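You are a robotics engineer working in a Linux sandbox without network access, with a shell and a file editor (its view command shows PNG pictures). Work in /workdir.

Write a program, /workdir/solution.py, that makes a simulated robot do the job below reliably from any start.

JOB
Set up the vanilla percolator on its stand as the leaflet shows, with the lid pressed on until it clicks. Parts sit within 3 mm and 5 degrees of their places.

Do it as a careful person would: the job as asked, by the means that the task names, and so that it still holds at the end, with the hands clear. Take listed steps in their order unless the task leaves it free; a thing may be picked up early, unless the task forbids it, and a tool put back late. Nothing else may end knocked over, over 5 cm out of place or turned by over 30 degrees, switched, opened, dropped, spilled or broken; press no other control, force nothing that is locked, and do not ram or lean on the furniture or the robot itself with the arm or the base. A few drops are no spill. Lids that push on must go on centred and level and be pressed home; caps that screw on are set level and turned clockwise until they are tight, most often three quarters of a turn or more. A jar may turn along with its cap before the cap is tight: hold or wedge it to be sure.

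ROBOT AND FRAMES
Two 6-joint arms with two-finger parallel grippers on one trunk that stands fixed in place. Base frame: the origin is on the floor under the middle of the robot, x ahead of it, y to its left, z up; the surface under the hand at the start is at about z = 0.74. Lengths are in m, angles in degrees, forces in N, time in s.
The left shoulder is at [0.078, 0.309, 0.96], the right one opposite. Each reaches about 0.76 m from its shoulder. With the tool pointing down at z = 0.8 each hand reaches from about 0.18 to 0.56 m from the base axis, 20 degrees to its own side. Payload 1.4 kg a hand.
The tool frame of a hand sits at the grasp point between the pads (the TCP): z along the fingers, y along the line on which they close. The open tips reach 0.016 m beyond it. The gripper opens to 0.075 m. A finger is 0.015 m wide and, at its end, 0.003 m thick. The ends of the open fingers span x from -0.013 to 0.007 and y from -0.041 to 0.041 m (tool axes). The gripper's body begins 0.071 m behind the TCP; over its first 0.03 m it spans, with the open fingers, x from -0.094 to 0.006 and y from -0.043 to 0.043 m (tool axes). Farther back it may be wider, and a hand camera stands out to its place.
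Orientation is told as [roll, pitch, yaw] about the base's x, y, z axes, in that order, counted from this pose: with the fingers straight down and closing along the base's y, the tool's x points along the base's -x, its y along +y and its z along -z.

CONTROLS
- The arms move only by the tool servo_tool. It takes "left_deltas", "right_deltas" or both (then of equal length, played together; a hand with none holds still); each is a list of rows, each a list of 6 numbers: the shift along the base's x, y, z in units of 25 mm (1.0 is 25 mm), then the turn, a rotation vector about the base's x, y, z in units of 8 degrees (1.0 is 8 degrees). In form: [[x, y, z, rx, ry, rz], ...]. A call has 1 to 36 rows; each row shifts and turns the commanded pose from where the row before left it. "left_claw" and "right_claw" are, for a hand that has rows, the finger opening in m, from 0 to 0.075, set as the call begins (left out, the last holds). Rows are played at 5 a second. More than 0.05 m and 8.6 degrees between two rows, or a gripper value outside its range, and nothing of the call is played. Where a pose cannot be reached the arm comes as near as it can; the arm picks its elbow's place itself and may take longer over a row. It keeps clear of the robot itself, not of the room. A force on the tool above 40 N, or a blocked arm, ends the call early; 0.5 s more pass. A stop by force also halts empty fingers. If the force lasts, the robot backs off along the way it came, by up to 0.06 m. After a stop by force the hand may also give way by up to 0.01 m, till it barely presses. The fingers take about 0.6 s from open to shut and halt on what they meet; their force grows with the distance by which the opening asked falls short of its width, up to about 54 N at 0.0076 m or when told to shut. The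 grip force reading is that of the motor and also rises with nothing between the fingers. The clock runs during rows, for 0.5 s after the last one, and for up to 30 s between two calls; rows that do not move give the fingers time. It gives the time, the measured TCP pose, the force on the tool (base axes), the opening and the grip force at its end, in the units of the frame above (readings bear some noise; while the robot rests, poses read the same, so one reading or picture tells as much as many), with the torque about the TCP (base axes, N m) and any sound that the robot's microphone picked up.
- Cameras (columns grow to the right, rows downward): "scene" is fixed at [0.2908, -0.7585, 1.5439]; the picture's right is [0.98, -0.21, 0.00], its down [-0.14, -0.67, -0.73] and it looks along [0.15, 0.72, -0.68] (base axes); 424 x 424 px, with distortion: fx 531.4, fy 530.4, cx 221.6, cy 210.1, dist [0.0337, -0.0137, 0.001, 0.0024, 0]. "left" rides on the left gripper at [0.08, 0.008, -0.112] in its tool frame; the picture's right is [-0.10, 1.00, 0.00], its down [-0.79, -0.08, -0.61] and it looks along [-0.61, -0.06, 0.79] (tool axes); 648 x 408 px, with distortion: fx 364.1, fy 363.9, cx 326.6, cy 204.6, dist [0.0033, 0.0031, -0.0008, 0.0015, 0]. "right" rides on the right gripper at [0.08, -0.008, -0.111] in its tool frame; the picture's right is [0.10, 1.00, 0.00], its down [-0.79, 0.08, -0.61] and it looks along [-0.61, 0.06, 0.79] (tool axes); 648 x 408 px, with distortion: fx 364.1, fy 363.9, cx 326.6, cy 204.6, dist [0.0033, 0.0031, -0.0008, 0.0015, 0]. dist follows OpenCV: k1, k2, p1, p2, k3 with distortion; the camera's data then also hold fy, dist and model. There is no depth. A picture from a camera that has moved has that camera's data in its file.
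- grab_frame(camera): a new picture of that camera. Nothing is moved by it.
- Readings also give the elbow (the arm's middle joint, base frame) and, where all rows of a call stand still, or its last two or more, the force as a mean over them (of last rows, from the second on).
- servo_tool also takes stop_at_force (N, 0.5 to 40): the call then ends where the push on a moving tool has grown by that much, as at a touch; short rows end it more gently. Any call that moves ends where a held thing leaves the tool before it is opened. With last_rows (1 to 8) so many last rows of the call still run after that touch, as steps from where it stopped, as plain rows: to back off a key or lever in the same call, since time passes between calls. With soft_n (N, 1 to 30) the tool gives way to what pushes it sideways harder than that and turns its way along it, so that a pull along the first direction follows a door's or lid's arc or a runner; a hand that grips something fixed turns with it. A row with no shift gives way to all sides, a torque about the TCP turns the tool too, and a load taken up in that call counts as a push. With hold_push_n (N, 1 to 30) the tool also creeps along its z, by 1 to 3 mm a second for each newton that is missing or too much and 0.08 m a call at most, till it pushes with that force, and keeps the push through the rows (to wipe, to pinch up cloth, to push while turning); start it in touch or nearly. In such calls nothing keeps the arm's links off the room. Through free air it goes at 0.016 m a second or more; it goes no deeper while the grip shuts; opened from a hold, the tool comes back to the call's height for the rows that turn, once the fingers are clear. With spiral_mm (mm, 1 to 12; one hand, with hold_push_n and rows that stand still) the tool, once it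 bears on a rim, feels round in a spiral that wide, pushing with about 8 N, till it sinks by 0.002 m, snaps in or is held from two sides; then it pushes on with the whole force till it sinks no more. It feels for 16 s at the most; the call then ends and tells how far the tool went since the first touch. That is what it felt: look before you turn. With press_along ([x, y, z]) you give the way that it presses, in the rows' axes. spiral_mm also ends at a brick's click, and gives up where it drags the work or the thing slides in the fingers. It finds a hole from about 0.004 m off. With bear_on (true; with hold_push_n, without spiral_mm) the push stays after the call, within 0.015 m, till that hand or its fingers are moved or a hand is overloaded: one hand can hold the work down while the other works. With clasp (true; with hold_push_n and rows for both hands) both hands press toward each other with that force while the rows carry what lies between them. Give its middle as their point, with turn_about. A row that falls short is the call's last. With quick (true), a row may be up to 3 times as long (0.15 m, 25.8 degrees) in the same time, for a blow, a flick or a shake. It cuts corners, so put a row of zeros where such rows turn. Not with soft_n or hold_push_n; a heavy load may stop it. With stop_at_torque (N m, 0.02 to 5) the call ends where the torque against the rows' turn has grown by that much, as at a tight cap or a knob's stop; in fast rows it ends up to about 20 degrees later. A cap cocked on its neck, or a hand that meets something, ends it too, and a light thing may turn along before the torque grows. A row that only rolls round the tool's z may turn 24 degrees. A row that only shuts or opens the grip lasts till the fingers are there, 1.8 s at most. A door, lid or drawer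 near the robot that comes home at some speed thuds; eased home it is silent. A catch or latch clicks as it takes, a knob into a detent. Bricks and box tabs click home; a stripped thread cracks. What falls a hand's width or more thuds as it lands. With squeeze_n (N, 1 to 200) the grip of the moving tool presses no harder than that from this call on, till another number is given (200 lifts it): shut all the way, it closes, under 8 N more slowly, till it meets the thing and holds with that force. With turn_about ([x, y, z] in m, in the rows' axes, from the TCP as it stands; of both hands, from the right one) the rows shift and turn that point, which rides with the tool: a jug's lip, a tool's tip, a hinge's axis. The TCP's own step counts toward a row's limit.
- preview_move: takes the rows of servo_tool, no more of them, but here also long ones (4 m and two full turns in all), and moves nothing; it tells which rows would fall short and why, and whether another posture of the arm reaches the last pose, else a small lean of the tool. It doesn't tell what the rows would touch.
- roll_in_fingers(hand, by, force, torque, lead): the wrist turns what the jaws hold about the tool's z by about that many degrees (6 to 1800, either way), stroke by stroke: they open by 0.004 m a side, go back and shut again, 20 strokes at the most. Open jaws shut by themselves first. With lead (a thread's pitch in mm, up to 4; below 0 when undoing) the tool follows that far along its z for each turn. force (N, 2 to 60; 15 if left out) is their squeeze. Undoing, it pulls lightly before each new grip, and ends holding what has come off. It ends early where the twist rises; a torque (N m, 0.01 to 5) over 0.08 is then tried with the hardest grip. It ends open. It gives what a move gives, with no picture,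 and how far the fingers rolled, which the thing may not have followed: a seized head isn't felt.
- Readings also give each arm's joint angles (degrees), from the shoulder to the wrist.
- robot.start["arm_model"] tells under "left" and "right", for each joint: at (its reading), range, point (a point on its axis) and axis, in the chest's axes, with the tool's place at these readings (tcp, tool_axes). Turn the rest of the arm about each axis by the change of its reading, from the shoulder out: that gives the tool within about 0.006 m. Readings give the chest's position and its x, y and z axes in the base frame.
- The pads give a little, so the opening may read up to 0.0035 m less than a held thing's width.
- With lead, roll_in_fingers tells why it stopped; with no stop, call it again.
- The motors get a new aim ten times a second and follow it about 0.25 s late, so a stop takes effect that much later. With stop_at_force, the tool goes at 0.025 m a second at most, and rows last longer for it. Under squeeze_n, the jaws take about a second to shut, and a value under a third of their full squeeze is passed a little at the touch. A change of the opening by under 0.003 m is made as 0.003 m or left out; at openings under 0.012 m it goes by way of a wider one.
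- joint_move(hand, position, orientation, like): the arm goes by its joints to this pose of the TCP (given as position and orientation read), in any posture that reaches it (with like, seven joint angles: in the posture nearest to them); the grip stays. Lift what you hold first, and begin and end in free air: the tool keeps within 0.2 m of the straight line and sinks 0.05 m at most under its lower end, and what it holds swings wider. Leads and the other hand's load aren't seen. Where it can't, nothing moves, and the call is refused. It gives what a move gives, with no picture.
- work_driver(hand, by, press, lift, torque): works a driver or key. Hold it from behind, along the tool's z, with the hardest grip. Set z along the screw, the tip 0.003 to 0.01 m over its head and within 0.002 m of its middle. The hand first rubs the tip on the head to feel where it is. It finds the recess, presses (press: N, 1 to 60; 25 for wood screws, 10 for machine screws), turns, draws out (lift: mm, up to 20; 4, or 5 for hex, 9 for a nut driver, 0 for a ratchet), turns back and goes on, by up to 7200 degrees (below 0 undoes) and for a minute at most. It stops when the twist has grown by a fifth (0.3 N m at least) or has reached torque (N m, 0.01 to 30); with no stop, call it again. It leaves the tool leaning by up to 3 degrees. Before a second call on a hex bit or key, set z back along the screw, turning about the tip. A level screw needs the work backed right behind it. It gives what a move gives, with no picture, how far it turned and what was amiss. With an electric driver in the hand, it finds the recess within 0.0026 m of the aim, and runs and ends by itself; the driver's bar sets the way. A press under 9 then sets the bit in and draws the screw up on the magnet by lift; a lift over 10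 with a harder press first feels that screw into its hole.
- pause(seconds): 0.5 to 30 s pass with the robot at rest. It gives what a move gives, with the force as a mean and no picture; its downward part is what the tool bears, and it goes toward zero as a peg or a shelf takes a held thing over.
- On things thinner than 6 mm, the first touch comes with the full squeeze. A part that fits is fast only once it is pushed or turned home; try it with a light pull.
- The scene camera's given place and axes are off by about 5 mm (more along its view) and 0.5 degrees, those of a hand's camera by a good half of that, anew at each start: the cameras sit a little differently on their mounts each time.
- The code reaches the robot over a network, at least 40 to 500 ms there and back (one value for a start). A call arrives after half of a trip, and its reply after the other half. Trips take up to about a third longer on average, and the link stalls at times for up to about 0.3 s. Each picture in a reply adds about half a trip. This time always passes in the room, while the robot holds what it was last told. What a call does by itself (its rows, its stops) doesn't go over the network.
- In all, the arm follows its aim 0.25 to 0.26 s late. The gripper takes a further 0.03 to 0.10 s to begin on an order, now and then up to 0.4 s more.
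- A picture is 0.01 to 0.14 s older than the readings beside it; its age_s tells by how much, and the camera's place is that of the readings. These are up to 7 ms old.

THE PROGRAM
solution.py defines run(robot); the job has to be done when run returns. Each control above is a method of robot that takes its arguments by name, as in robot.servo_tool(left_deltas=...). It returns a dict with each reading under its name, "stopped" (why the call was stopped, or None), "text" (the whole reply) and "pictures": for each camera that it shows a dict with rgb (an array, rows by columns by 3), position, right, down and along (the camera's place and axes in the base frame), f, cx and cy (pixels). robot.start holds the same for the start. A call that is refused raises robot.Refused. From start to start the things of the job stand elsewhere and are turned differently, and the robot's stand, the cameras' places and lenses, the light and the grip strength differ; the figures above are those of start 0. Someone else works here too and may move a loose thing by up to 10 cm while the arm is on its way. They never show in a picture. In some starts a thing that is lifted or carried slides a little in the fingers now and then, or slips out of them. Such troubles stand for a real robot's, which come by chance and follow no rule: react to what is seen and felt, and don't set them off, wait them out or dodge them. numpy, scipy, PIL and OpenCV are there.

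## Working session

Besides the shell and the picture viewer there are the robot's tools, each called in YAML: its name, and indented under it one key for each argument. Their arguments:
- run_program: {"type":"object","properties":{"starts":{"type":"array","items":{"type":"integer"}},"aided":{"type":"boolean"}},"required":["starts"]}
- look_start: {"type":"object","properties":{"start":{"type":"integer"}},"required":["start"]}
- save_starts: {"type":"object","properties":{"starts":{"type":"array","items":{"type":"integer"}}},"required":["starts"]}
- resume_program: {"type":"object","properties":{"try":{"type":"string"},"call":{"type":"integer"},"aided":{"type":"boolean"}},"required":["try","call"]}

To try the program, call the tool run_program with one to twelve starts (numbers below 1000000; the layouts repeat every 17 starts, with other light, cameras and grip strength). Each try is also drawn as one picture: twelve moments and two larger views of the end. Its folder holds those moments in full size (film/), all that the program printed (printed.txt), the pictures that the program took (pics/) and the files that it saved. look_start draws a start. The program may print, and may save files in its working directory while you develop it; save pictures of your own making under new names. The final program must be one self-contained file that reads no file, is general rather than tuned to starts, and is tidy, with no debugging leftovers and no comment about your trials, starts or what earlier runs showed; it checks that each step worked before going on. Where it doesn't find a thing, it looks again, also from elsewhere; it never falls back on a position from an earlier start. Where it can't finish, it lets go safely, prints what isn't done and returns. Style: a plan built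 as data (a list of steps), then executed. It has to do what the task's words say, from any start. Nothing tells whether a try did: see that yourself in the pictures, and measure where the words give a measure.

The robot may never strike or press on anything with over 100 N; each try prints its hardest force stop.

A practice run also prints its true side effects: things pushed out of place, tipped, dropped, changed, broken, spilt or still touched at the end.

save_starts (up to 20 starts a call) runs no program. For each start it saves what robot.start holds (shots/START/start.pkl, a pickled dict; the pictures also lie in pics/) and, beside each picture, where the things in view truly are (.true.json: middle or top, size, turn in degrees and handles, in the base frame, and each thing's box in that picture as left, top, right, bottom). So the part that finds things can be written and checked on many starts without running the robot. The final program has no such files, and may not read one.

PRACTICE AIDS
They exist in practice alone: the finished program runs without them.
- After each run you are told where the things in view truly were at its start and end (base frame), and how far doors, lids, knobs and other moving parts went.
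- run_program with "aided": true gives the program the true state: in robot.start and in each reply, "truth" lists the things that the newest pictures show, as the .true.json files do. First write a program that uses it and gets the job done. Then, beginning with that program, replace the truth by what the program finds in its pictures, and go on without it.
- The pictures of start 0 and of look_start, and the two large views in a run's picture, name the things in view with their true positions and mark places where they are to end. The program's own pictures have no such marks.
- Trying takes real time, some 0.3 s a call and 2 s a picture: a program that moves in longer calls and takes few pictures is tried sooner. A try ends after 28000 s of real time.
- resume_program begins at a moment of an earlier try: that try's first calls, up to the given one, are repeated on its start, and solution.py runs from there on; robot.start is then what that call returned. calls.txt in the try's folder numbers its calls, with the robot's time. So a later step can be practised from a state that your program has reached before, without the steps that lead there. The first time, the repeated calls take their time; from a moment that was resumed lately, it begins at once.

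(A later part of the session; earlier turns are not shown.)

run_program:
  starts: [159,160,161,162,164,165,166,167,168,169,172,174]
  aided: true

```text
start 159: the program ran to its end; ended at 729 s after 354 calls; force stops 0; side effects: none; picture: runs/029_start159/film.png
truly, at the start (base frame, m): receiving beaker middle [0.484, 0.055, 0.776], turned 87.0 degrees; bridge plate middle [0.59, 0.06, 0.76], turned -90.0 degrees; percolator body middle [0.398, 0.08, 0.793], turned -126.0 degrees; stemmed sieve middle [0.41, -0.261, 0.789], turned 88.0 degrees; vanilla basket middle [0.495, -0.347, 0.78], turned -178.0 degrees; spreader disc middle [0.538, -0.256, 0.754], turned -176.0 degrees; percolator lid middle [0.59, -0.431, 0.776], turned 77.0 degrees; tape dispenser middle [0.3, -0.7, 0.936], turned 90.0 degrees; cheesecloth middle [0.58, 0.359, 0.768], its own corners [[0.564, 0.34, 0.749], [0.523, 0.251, 0.744], [0.556, 0.423, 0.77], [0.62, 0.507, 0.741]], 21% lying open; stapler middle [0.51, -0.71, 0.916], turned 80.0 degrees; stapler arm middle [0.51, -0.709, 0.941], turned to -0.0 degrees (shut 0.0, open 9.0)
truly, at the end (base frame, m): receiving beaker middle [0.51, -0.141, 0.792], turned 86.0 degrees; bridge plate middle [0.51, -0.14, 0.839], turned -90.0 degrees; percolator body middle [0.511, -0.14, 0.859], turned -154.0 degrees; percolator lid middle [0.511, -0.14, 0.922], turned 112.0 degrees; cheesecloth middle [0.58, 0.359, 0.768], its own corners [[0.564, 0.34, 0.749], [0.523, 0.251, 0.744], [0.556, 0.423, 0.77], [0.62, 0.507, 0.741]], 21% lying open; percolator stand middle [0.51, -0.14, 0.799], turned -90.0 degrees; percolator board middle [0.53, -0.14, 0.76], turned -90.0 degrees; tape dispenser middle [0.3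, -0.7, 0.936], turned 90.0 degrees; stapler middle [0.51, -0.71, 0.916], turned 80.0 degrees; stapler arm middle [0.51, -0.709, 0.941], turned to -0.0 degrees (shut 0.0, open 9.0)
truly, parts that move: stapler arm turns from 0 (shut) to 9 (open) degrees: -0 at the start, -0 to -0 on the way, -0 at the end
Trying to stand the beaker in the ring: the beaker was dropped.
Trying to hang the body in the plate: the body was dropped.
Trying to slide the basket over the stem: the basket was dropped.
Trying to put the lid on: the lid was dropped.
DONE [] 807 63

start 160: the program ran to its end; ended at 1039 s after 513 calls; force stops 0; side effects: none; picture: runs/029_start160/film.png
truly, at the start (base frame, m): receiving beaker middle [0.527, 0.291, 0.774], turned -125.0 degrees; bridge plate middle [0.59, 0.16, 0.76], turned -90.0 degrees; percolator body middle [0.437, 0.277, 0.793], turned 16.0 degrees; stemmed sieve middle [0.406, -0.139, 0.789], turned 51.0 degrees; vanilla basket middle [0.425, -0.29, 0.78], turned -141.0 degrees; spreader disc middle [0.625, -0.151, 0.754], turned 86.0 degrees; percolator lid middle [0.538, -0.296, 0.776], turned 81.0 degrees; tape dispenser middle [0.3, -0.6, 0.936], turned 90.0 degrees; stapler arm middle [0.51, -0.609, 0.941], turned to -0.0 degrees (shut 0.0, open 9.0); stapler middle [0.51, -0.61, 0.916], turned 80.0 degrees; cheesecloth middle [0.58, 0.459, 0.768], its own corners [[0.564, 0.44, 0.749], [0.523, 0.351, 0.744], [0.556, 0.523, 0.77], [0.62, 0.607, 0.741]], 21% lying open
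truly, at the end (base frame, m): receiving beaker middle [0.51, -0.04, 0.792], turned 173.0 degrees; bridge plate middle [0.51, -0.04, 0.839], turned -90.0 degrees; percolator body middle [0.51, -0.039, 0.859], turned -22.0 degrees; percolator lid middle [0.51, -0.039, 0.922], turned 113.0 degrees; tape dispenser middle [0.3, -0.6, 0.936], turned 90.0 degrees; stapler middle [0.51, -0.61, 0.916], turned 80.0 degrees; stapler arm middle [0.51, -0.609, 0.941], turned to -0.0 degrees (shut 0.0, open 9.0); cheesecloth middle [0.58, 0.459, 0.768], its own corners [[0.564, 0.44, 0.749], [0.524, 0.352, 0.744], [0.556, 0.524, 0.77], [0.62, 0.607, 0.741]], 21% lying open; percolator stand middle [0.51, -0.04, 0.799], turned -90.0 degrees; percolator board middle [0.53, -0.04, 0.76], turned -90.0 degrees
truly, parts that move: stapler arm turns from 0 (shut) to 9 (open) degrees: -0 at the start, -0 to -0 on the way, -0 at the end
Trying to stand the beaker in the ring: the beaker was dropped.
Trying to lower the sieve into the body: the sieve was dropped.
Trying to lower the sieve into the body: the left hand has no free way.
Trying to lower the sieve into the body: the left hand has no free way.
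Trying to slide the basket over the stem: the basket was dropped.
DONE [] 1979 995

start 161: the program ran to its end; ended at 636 s after 314 calls; force stops 0; side effects: none; picture: runs/029_start161/film.png
truly, at the start (base frame, m): receiving beaker middle [0.425, 0.294, 0.773], turned 149.0 degrees; bridge plate middle [0.59, 0.16, 0.76], turned -90.0 degrees; percolator body middle [0.484, 0.089, 0.793], turned -114.0 degrees; stemmed sieve middle [0.41, -0.001, 0.789], turned 95.0 degrees; vanilla basket middle [0.401, -0.283, 0.78], turned -138.0 degrees; spreader disc middle [0.55, -0.155, 0.754], turned -80.0 degrees; percolator lid middle [0.544, -0.224, 0.776], turned 89.0 degrees; tape dispenser middle [0.3, -0.6, 0.936], turned 90.0 degrees; cheesecloth middle [0.58, 0.459, 0.768], its own corners [[0.564, 0.44, 0.749], [0.523, 0.351, 0.744], [0.556, 0.523, 0.77], [0.62, 0.607, 0.741]], 21% lying open; packing slip middle [0.37, -0.87, 0.9], turned 90.0 degrees
truly, at the end (base frame, m): receiving beaker middle [0.51, -0.04, 0.792], turned 108.0 degrees; bridge plate middle [0.51, -0.04, 0.839], turned -90.0 degrees; percolator body middle [0.51, -0.041, 0.859], turned -127.0 degrees; percolator lid middle [0.51, -0.041, 0.922], turned 115.0 degrees; stapler middle [0.51, -0.61, 0.916], turned 80.0 degrees; stapler arm middle [0.51, -0.609, 0.941], turned to -0.0 degrees (shut 0.0, open 9.0); cheesecloth middle [0.58, 0.459, 0.768], its own corners [[0.564, 0.44, 0.749], [0.523, 0.351, 0.744], [0.556, 0.523, 0.77], [0.62, 0.607, 0.741]], 21% lying open; percolator stand middle [0.51, -0.04, 0.799], turned -90.0 degrees; percolator board middle [0.53, -0.04, 0.76], turned -90.0 degrees
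truly, parts that move: stapler arm turns from 0 (shut) to 9 (open) degrees: -0 at the start, -0 to -0 on the way, -0 at the end
Trying to stand the beaker in the ring: the beaker was dropped.
Trying to stand the beaker in the ring: the beaker has shifted.
DONE [] 750 58

start 162: the program ran to its end; ended at 827 s after 429 calls; force stops 0; side effects: none; picture: runs/029_start162/film.png
truly, at the start (base frame, m): receiving beaker middle [0.482, 0.062, 0.776], turned -166.0 degrees; bridge plate middle [0.59, 0.11, 0.76], turned -90.0 degrees; percolator body middle [0.358, 0.218, 0.785], turned -131.0 degrees; stemmed sieve middle [0.374, -0.087, 0.786], turned -3.0 degrees; vanilla basket middle [0.48, -0.296, 0.78], turned -19.0 degrees; spreader disc middle [0.612, -0.205, 0.754], turned -15.0 degrees; percolator lid middle [0.608, -0.364, 0.776], turned 73.0 degrees; tape dispenser middle [0.3, -0.65, 0.936], turned 90.0 degrees; stapler middle [0.51, -0.66, 0.916], turned 80.0 degrees; stapler arm middle [0.51, -0.659, 0.941], turned to -0.0 degrees (shut 0.0, open 9.0); cheesecloth middle [0.58, 0.409, 0.768], its own corners [[0.564, 0.39, 0.749], [0.523, 0.301, 0.744], [0.556, 0.473, 0.77], [0.62, 0.557, 0.741]], 21% lying open
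truly, at the end (base frame, m): receiving beaker middle [0.511, -0.09, 0.792], turned -170.0 degrees; bridge plate middle [0.51, -0.09, 0.839], turned -90.0 degrees; percolator body middle [0.511, -0.09, 0.859], turned 169.0 degrees; percolator lid middle [0.511, -0.09, 0.922], turned 103.0 degrees; cheesecloth middle [0.58, 0.409, 0.768], its own corners [[0.564, 0.39, 0.749], [0.523, 0.301, 0.744], [0.556, 0.473, 0.77], [0.62, 0.557, 0.741]], 21% lying open; percolator stand middle [0.51, -0.09, 0.799], turned -90.0 degrees; stapler middle [0.51, -0.66, 0.916], turned 80.0 degrees; stapler arm middle [0.51, -0.659, 0.941], turned to -0.0 degrees (shut 0.0, open 9.0); percolator board middle [0.53, -0.09, 0.76], turned -90.0 degrees
truly, parts that move: stapler arm turns from 0 (shut) to 9 (open) degrees: -0 at the start, -0 to -0 on the way, -0 at the end
Trying to stand the beaker in the ring: the beaker slipped out of the fingers.
Trying to stand the beaker in the ring: the beaker was dropped.
Trying to slide the basket over the stem: the basket was dropped.
Trying to put the lid on: the lid was dropped.
DONE [] 910 60

start 164: the program ran to its end; ended at 920 s after 369 calls; force stops 0; side effects: none; picture: runs/029_start164/film.png
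truly, at the start (base frame, m): receiving beaker middle [0.528, 0.245, 0.773], turned 101.0 degrees; bridge plate middle [0.59, 0.11, 0.76], turned -90.0 degrees; percolator body middle [0.407, 0.095, 0.793], turned 179.0 degrees; stemmed sieve middle [0.374, -0.124, 0.786], turned 15.0 degrees; vanilla basket middle [0.413, -0.407, 0.78], turned 41.0 degrees; spreader disc middle [0.637, -0.1, 0.754], turned -178.0 degrees; percolator lid middle [0.6, -0.31, 0.776], turned 2.0 degrees; percolator stand middle [0.51, -0.09, 0.799], turned -90.0 degrees; percolator board middle [0.53, -0.09, 0.76], turned -90.0 degrees; cheesecloth middle [0.58, 0.409, 0.768], its own corners [[0.564, 0.39, 0.749], [0.523, 0.301, 0.744], [0.556, 0.473, 0.77], [0.62, 0.557, 0.741]], 21% lying open; tape dispenser middle [0.3, -0.65, 0.936], turned 90.0 degrees
truly, at the end (base frame, m): receiving beaker middle [0.799, 0.324, 0.764], turned -161.0 degrees; bridge plate middle [0.59, 0.11, 0.76], turned -90.0 degrees; percolator body middle [0.407, 0.095, 0.793], turned 179.0 degrees; stemmed sieve middle [0.374, -0.124, 0.786], turned 15.0 degrees; vanilla basket middle [0.413, -0.407, 0.78], turned 41.0 degrees; spreader disc middle [0.637, -0.1, 0.754], turned -178.0 degrees; percolator lid middle [0.6, -0.31, 0.776], turned 2.0 degrees; tape dispenser middle [0.3, -0.65, 0.936], turned 90.0 degrees; cheesecloth middle [0.58, 0.409, 0.768], its own corners [[0.564, 0.39, 0.749], [0.523, 0.301, 0.744], [0.556, 0.473, 0.77], [0.62, 0.557, 0.741]], 21% lying open; percolator stand middle [0.51, -0.09, 0.799], turned -90.0 degrees; stapler middle [0.51, -0.66, 0.916], turned 80.0 degrees; percolator board middle [0.53, -0.09, 0.76], turned -90.0 degrees
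truly, parts that move: stapler arm turns from 0 (shut) to 9 (open) degrees: -0 at the start, -0 to -0 on the way, -0 at the end
Trying to stand the beaker in the ring: the beaker was dropped.
Trying to stand the beaker in the ring: the beaker has been moved.
Trying to stand the beaker in the ring: the beaker has been moved.
Giving up: cannot find the beaker.
LEFT ['stand the beaker in the ring'] 812 121

start 165: the program ran to its end; ended at 587 s after 326 calls; force stops 0; side effects: none; picture: runs/029_start165/film.png
truly, at the start (base frame, m): receiving beaker middle [0.375, -0.003, 0.773], turned 139.0 degrees; bridge plate middle [0.59, 0.06, 0.76], turned -90.0 degrees; percolator body middle [0.404, 0.112, 0.793], turned -115.0 degrees; stemmed sieve middle [0.366, -0.22, 0.781], turned 121.0 degrees; vanilla basket middle [0.46, -0.352, 0.78], turned -114.0 degrees; spreader disc middle [0.531, -0.254, 0.754], turned 9.0 degrees; percolator lid middle [0.604, -0.373, 0.776], turned -147.0 degrees; tape dispenser middle [0.3, -0.7, 0.936], turned 90.0 degrees; cheesecloth middle [0.58, 0.359, 0.768], its own corners [[0.564, 0.34, 0.749], [0.523, 0.251, 0.744], [0.556, 0.423, 0.77], [0.62, 0.507, 0.741]], 21% lying open; stapler middle [0.51, -0.71, 0.916], turned 80.0 degrees; stapler arm middle [0.51, -0.709, 0.941], turned to -0.0 degrees (shut 0.0, open 9.0)
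truly, at the end (base frame, m): receiving beaker middle [0.51, -0.141, 0.792], turned 166.0 degrees; bridge plate middle [0.51, -0.14, 0.839], turned -90.0 degrees; percolator body middle [0.51, -0.139, 0.859], turned -142.0 degrees; percolator lid middle [0.51, -0.139, 0.922], turned -127.0 degrees; cheesecloth middle [0.58, 0.359, 0.768], its own corners [[0.564, 0.34, 0.749], [0.523, 0.251, 0.744], [0.556, 0.423, 0.77], [0.62, 0.507, 0.741]], 21% lying open; percolator stand middle [0.51, -0.14, 0.799], turned -90.0 degrees; percolator board middle [0.53, -0.14, 0.76], turned -90.0 degrees; tape dispenser middle [0.3, -0.7, 0.936], turned 90.0 degrees; stapler middle [0.51, -0.71, 0.916], turned 80.0 degrees; stapler arm middle [0.51, -0.709, 0.941], turned to -0.0 degrees (shut 0.0, open 9.0)
truly, parts that move: stapler arm turns from 0 (shut) to 9 (open) degrees: -0 at the start, -0 to -0 on the way, -0 at the end
Trying to stand the beaker in the ring: the beaker was dropped.
Trying to put the lid on: the lid was dropped.
Trying to put the lid on: the lid has been moved.
DONE [] 678 48

start 166: the program ran to its end; ended at 957 s after 499 calls; force stops 0; side effects: none; picture: runs/029_start166/film.png
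truly, at the start (base frame, m): receiving beaker middle [0.456, 0.294, 0.773], turned -32.0 degrees; bridge plate middle [0.59, 0.16, 0.76], turned -90.0 degrees; percolator body middle [0.445, 0.136, 0.793], turned -57.0 degrees; stemmed sieve middle [0.407, 0.044, 0.789], turned 153.0 degrees; vanilla basket middle [0.434, -0.404, 0.761], turned -4.0 degrees; spreader disc middle [0.507, -0.162, 0.754], turned -116.0 degrees; percolator lid middle [0.601, -0.326, 0.776], turned -159.0 degrees; percolator stand middle [0.51, -0.04, 0.799], turned -90.0 degrees; percolator board middle [0.53, -0.04, 0.76], turned -90.0 degrees; cheesecloth middle [0.58, 0.459, 0.768], its own corners [[0.564, 0.44, 0.749], [0.523, 0.351, 0.744], [0.556, 0.523, 0.77], [0.62, 0.607, 0.741]], 21% lying open; tape dispenser middle [0.3, -0.6, 0.936], turned 90.0 degrees; stapler arm middle [0.51, -0.609, 0.941], turned to -0.0 degrees (shut 0.0, open 9.0)
truly, at the end (base frame, m): receiving beaker middle [0.51, -0.039, 0.792], turned -147.0 degrees; bridge plate middle [0.51, -0.04, 0.839], turned -90.0 degrees; percolator body middle [0.51, -0.041, 0.859], turned -117.0 degrees; percolator lid middle [0.51, -0.041, 0.922], turned -129.0 degrees; tape dispenser middle [0.3, -0.6, 0.936], turned 90.0 degrees; stapler middle [0.51, -0.61, 0.916], turned 80.0 degrees; stapler arm middle [0.51, -0.609, 0.941], turned to -0.0 degrees (shut 0.0, open 9.0); cheesecloth middle [0.58, 0.459, 0.768], its own corners [[0.564, 0.44, 0.749], [0.523, 0.351, 0.744], [0.556, 0.523, 0.77], [0.62, 0.607, 0.741]], 21% lying open; percolator stand middle [0.51, -0.04, 0.799], turned -90.0 degrees; percolator board middle [0.53, -0.04, 0.76], turned -90.0 degrees
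truly, parts that move: stapler arm turns from 0 (shut) to 9 (open) degrees: -0 at the start, -0 to -0 on the way, -0 at the end
Trying to stand the beaker in the ring: the beaker was dropped.
Trying to stand the beaker in the ring: the beaker's mouth is at its other end.
Trying to put the bridge plate on the pins: the plate was dropped.
Trying to put the bridge plate on the pins: the sieve has been moved.
Trying to hang the body in the plate: the body was dropped.
DONE [] 1091 120

start 167: the program ran to its end; ended at 355 s after 163 calls; force stops 0; side effects: none; picture: runs/029_start167/film.png
truly, at the start (base frame, m): receiving beaker middle [0.508, 0.057, 0.776], turned -109.0 degrees; bridge plate middle [0.64, 0.06, 0.76], turned -90.0 degrees; percolator body middle [0.523, 0.164, 0.793], turned 24.0 degrees; stemmed sieve middle [0.467, -0.102, 0.789], turned 0.0 degrees; vanilla basket middle [0.53, -0.506, 0.761], turned 162.0 degrees; spreader disc middle [0.704, -0.177, 0.754], turned -124.0 degrees; percolator lid middle [0.533, -0.373, 0.776], turned 92.0 degrees; percolator stand middle [0.56, -0.14, 0.799], turned -90.0 degrees; percolator board middle [0.58, -0.14, 0.76], turned -90.0 degrees; cheesecloth middle [0.63, 0.359, 0.768], its own corners [[0.614, 0.34, 0.749], [0.573, 0.251, 0.744], [0.606, 0.423, 0.77], [0.67, 0.507, 0.741]], 21% lying open; tape dispenser middle [0.35, -0.7, 0.936], turned 90.0 degrees
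truly, at the end (base frame, m): receiving beaker middle [0.559, -0.14, 0.792], turned 112.0 degrees; bridge plate middle [0.669, 0.05, 0.759], turned -84.0 degrees; percolator body middle [0.523, 0.164, 0.793], turned 23.0 degrees; stemmed sieve middle [0.467, -0.102, 0.789], turned 0.0 degrees; vanilla basket middle [0.53, -0.506, 0.761], turned 162.0 degrees; spreader disc middle [0.704, -0.177, 0.754], turned -124.0 degrees; percolator lid middle [0.533, -0.373, 0.776], turned 92.0 degrees; percolator stand middle [0.56, -0.14, 0.799], turned -90.0 degrees; tape dispenser middle [0.35, -0.7, 0.936], turned 90.0 degrees; cheesecloth middle [0.63, 0.359, 0.768], its own corners [[0.614, 0.34, 0.749], [0.573, 0.251, 0.744], [0.606, 0.423, 0.77], [0.67, 0.507, 0.741]], 21% lying open; percolator board middle [0.58, -0.14, 0.76], turned -90.0 degrees
truly, parts that move: stapler arm turns from 0 (shut) to 9 (open) degrees: -0 at the start, -0 to -0 on the way, -0 at the end
Trying to stand the beaker in the ring: the beaker was dropped.
Trying to put the bridge plate on the pins: the plate was dropped.
Trying to put the bridge plate on the pins: no hand can bring the plate to its seat.
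Trying to put the bridge plate on the pins: no hand can bring the plate to its seat.
Trying to put the bridge plate on the pins: no hand can bring the plate to its seat.
Trying to put the bridge plate on the pins: no hand can bring the plate to its seat.
Trying to put the bridge plate on the pins: no hand can bring the plate to its seat.
Trying to put the bridge plate on the pins: no hand can bring the plate to its seat.
LEFT ['put the bridge plate on the pins'] 409 59

start 168: the program ran to its end; ended at 1578 s after 709 calls; force stops 0; side effects: none; picture: runs/029_start168/film.png
truly, at the start (base frame, m): receiving beaker middle [0.438, 0.068, 0.776], turned 76.0 degrees; bridge plate middle [0.59, 0.11, 0.76], turned -90.0 degrees; percolator body middle [0.406, 0.193, 0.793], turned -173.0 degrees; stemmed sieve middle [0.477, -0.21, 0.789], turned 76.0 degrees; vanilla basket middle [0.515, -0.288, 0.78], turned 5.0 degrees; spreader disc middle [0.656, -0.155, 0.754], turned -95.0 degrees; percolator lid middle [0.44, -0.428, 0.774], turned -171.0 degrees; tape dispenser middle [0.3, -0.65, 0.936], turned 90.0 degrees; stapler middle [0.51, -0.66, 0.916], turned 80.0 degrees; stapler arm middle [0.51, -0.659, 0.941], turned to -0.0 degrees (shut 0.0, open 9.0); cheesecloth middle [0.58, 0.409, 0.768], its own corners [[0.564, 0.39, 0.749], [0.523, 0.301, 0.744], [0.556, 0.473, 0.77], [0.62, 0.557, 0.741]], 21% lying open
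truly, at the end (base frame, m): bridge plate middle [0.59, 0.11, 0.76], turned -90.0 degrees; percolator body middle [0.406, 0.193, 0.793], turned -173.0 degrees; stemmed sieve middle [0.477, -0.21, 0.789], turned 76.0 degrees; vanilla basket middle [0.515, -0.288, 0.78], turned 5.0 degrees; spreader disc middle [0.656, -0.155, 0.754], turned -95.0 degrees; percolator lid middle [0.44, -0.428, 0.774], turned -171.0 degrees; cheesecloth middle [0.58, 0.409, 0.768], its own corners [[0.564, 0.39, 0.749], [0.523, 0.301, 0.744], [0.556, 0.473, 0.77], [0.62, 0.557, 0.741]], 21% lying open; percolator stand middle [0.51, -0.09, 0.799], turned -90.0 degrees; stapler middle [0.51, -0.66, 0.916], turned 80.0 degrees; stapler arm middle [0.51, -0.659, 0.941], turned to -0.0 degrees (shut 0.0, open 9.0); percolator board middle [0.53, -0.09, 0.76], turned -90.0 degrees
truly, parts that move: stapler arm turns from 0 (shut) to 9 (open) degrees: -0 at the start, -0 to -0 on the way, -0 at the end
Trying to stand the beaker in the ring: the beaker was dropped.
Trying to stand the beaker in the ring: the beaker has been moved.
Trying to stand the beaker in the ring: the beaker has been moved.
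Trying to stand the beaker in the ring: the beaker has been moved.
Trying to stand the beaker in the ring: the beaker has been moved.
Giving up: cannot find the beaker.
LEFT ['stand the beaker in the ring'] 1319 192

start 169: the program ran to its end; ended at 1609 s after 627 calls; force stops 0; side effects: none; picture: runs/029_start169/film.png
truly, at the start (base frame, m): receiving beaker middle [0.431, 0.073, 0.776], turned 150.0 degrees; bridge plate middle [0.59, 0.11, 0.76], turned -90.0 degrees; percolator body middle [0.499, 0.218, 0.793], turned -142.0 degrees; stemmed sieve middle [0.439, -0.228, 0.789], turned -111.0 degrees; vanilla basket middle [0.445, -0.397, 0.78], turned 47.0 degrees; spreader disc middle [0.605, -0.028, 0.754], turned -99.0 degrees; percolator lid middle [0.626, -0.262, 0.776], turned -144.0 degrees; percolator stand middle [0.51, -0.09, 0.799], turned -90.0 degrees; percolator board middle [0.53, -0.09, 0.76], turned -90.0 degrees; cheesecloth middle [0.58, 0.409, 0.768], its own corners [[0.564, 0.39, 0.749], [0.523, 0.301, 0.744], [0.556, 0.473, 0.77], [0.62, 0.557, 0.741]], 21% lying open
truly, at the end (base frame, m): bridge plate middle [0.59, 0.11, 0.76], turned -90.0 degrees; percolator body middle [0.499, 0.218, 0.793], turned -142.0 degrees; stemmed sieve middle [0.439, -0.228, 0.789], turned -111.0 degrees; vanilla basket middle [0.445, -0.397, 0.78], turned 47.0 degrees; spreader disc middle [0.605, -0.028, 0.754], turned -99.0 degrees; percolator lid middle [0.626, -0.262, 0.776], turned -144.0 degrees; cheesecloth middle [0.58, 0.409, 0.768], its own corners [[0.564, 0.39, 0.749], [0.523, 0.301, 0.744], [0.556, 0.473, 0.77], [0.62, 0.557, 0.741]], 21% lying open; percolator stand middle [0.51, -0.09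, 0.799], turned -90.0 degrees; stapler middle [0.51, -0.66, 0.916], turned 80.0 degrees; stapler arm middle [0.51, -0.659, 0.941], turned to -0.0 degrees (shut 0.0, open 9.0); percolator board middle [0.53, -0.09, 0.76], turned -90.0 degrees
truly, parts that move: stapler arm turns from 0 (shut) to 9 (open) degrees: -0 at the start, -0 to -0 on the way, -0 at the end
Trying to stand the beaker in the ring: the beaker was dropped.
Trying to stand the beaker in the ring: the beaker has been moved.
Trying to stand the beaker in the ring: the left hand was stopped.
Trying to stand the beaker in the ring: the beaker has been moved.
Trying to stand the beaker in the ring: the beaker's mouth is at its other end.
Trying to stand the beaker in the ring: the beaker has been moved.
Trying to stand the beaker in the ring: the beaker has been moved.
LEFT ['stand the beaker in the ring'] 1594 190

start 172: the program ran to its end; ended at 336 s after 131 calls; force stops 0; side effects: none; picture: runs/029_start172/film.png
truly, at the start (base frame, m): receiving beaker middle [0.399, 0.129, 0.776], turned 25.0 degrees; bridge plate middle [0.59, 0.21, 0.76], turned -90.0 degrees; percolator body middle [0.382, 0.243, 0.785], turned 157.0 degrees; stemmed sieve middle [0.401, -0.092, 0.789], turned -166.0 degrees; vanilla basket middle [0.341, -0.283, 0.761], turned 89.0 degrees; spreader disc middle [0.661, 0.121, 0.754], turned -172.0 degrees; percolator lid middle [0.472, -0.262, 0.776], turned -63.0 degrees; tape dispenser middle [0.3, -0.55, 0.936], turned 90.0 degrees; stapler arm middle [0.51, -0.559, 0.941], turned to -0.0 degrees (shut 0.0, open 9.0); stapler middle [0.51, -0.56, 0.916], turned 80.0 degrees; cheesecloth middle [0.58, 0.509, 0.768], its own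 corners [[0.564, 0.49, 0.749], [0.523, 0.401, 0.744], [0.556, 0.573, 0.77], [0.62, 0.657, 0.741]], 21% lying open; packing slip middle [0.37, -0.82, 0.9], turned 90.0 degrees
truly, at the end (base frame, m): receiving beaker middle [0.291, 0.089, 0.764], turned -91.0 degrees; bridge plate middle [0.59, 0.21, 0.76], turned -90.0 degrees; percolator body middle [0.382, 0.243, 0.785], turned 157.0 degrees; stemmed sieve middle [0.401, -0.092, 0.789], turned -167.0 degrees; vanilla basket middle [0.341, -0.283, 0.761], turned 89.0 degrees; spreader disc middle [0.661, 0.121, 0.754], turned -172.0 degrees; percolator lid middle [0.472, -0.262, 0.776], turned -63.0 degrees; tape dispenser middle [0.3, -0.55, 0.936], turned 90.0 degrees; stapler middle [0.51, -0.56, 0.916], turned 80.0 degrees; stapler arm middle [0.51, -0.559, 0.941], turned to -0.0 degrees (shut 0.0, open 9.0); cheesecloth middle [0.58, 0.509, 0.768], its own corners [[0.564, 0.49, 0.749], [0.523, 0.401, 0.744], [0.556, 0.573, 0.77], [0.62, 0.657, 0.741]], 21% lying open; percolator stand middle [0.51, 0.01, 0.799], turned -90.0 degrees; percolator board middle [0.53, 0.01, 0.76], turned -90.0 degrees
truly, parts that move: stapler arm turns from 0 (shut) to 9 (open) degrees: -0 at the start, -0 to -0 on the way, -0 at the end
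Trying to stand the beaker in the ring: the beaker was dropped.
Trying to stand the beaker in the ring: the beaker's mouth is at its other end.
Trying to stand the beaker in the ring: the beaker has shifted.
Trying to stand the beaker in the ring: the beaker has shifted.
Trying to stand the beaker in the ring: the disc has been moved.
Trying to stand the beaker in the ring: the disc has been moved.
Trying to stand the beaker in the ring: the disc has been moved.
LEFT ['stand the beaker in the ring'] 365 54

start 174: the program ran to its end; ended at 997 s after 510 calls; force stops 0; side effects: none; picture: runs/029_start174/film.png
truly, at the start (base frame, m): receiving beaker middle [0.397, 0.077, 0.776], turned 32.0 degrees; bridge plate middle [0.59, 0.11, 0.76], turned -90.0 degrees; percolator body middle [0.349, 0.161, 0.767], turned -96.0 degrees; stemmed sieve middle [0.415, -0.184, 0.789], turned 66.0 degrees; vanilla basket middle [0.414, -0.462, 0.762], turned 8.0 degrees; spreader disc middle [0.646, -0.07, 0.754], turned -147.0 degrees; percolator lid middle [0.602, -0.343, 0.776], turned 39.0 degrees; percolator stand middle [0.51, -0.09, 0.799], turned -90.0 degrees; cheesecloth middle [0.58, 0.409, 0.768], its own corners [[0.564, 0.39, 0.749], [0.523, 0.301, 0.744], [0.556, 0.473, 0.77], [0.62, 0.557, 0.741]], 21% lying open; tape dispenser middle [0.3, -0.65, 0.936], turned 90.0 degrees; percolator board middle [0.53, -0.09, 0.76], turned -90.0 degrees
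truly, at the end (base frame, m): receiving beaker middle [0.509, -0.091, 0.792], turned -52.0 degrees; bridge plate middle [0.511, -0.09, 0.839], turned -90.0 degrees; percolator body middle [0.512, -0.09, 0.859], turned 134.0 degrees; percolator lid middle [0.512, -0.09, 0.922], turned 69.0 degrees; tape dispenser middle [0.3, -0.65, 0.936], turned 90.0 degrees; cheesecloth middle [0.58, 0.409, 0.768], its own corners [[0.564, 0.39, 0.749], [0.523, 0.301, 0.744], [0.556, 0.473, 0.77], [0.62, 0.557, 0.741]], 21% lying open; percolator stand middle [0.51, -0.09, 0.799], turned -90.0 degrees; stapler middle [0.51, -0.66, 0.916], turned 80.0 degrees; stapler arm middle [0.51, -0.659, 0.941], turned to -0.0 degrees (shut 0.0, open 9.0); percolator board middle [0.53, -0.09, 0.76], turned -90.0 degrees
truly, parts that move: stapler arm turns from 0 (shut) to 9 (open) degrees: -0 at the start, -0 to -0 on the way, -0 at the end
Trying to stand the beaker in the ring: the beaker was dropped.
Trying to stand the beaker in the ring: the beaker slipped out of the fingers.
Trying to stand the beaker in the ring: the body has been moved.
Trying to put the lid on: the lid was dropped.
DONE [] 1069 97
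```

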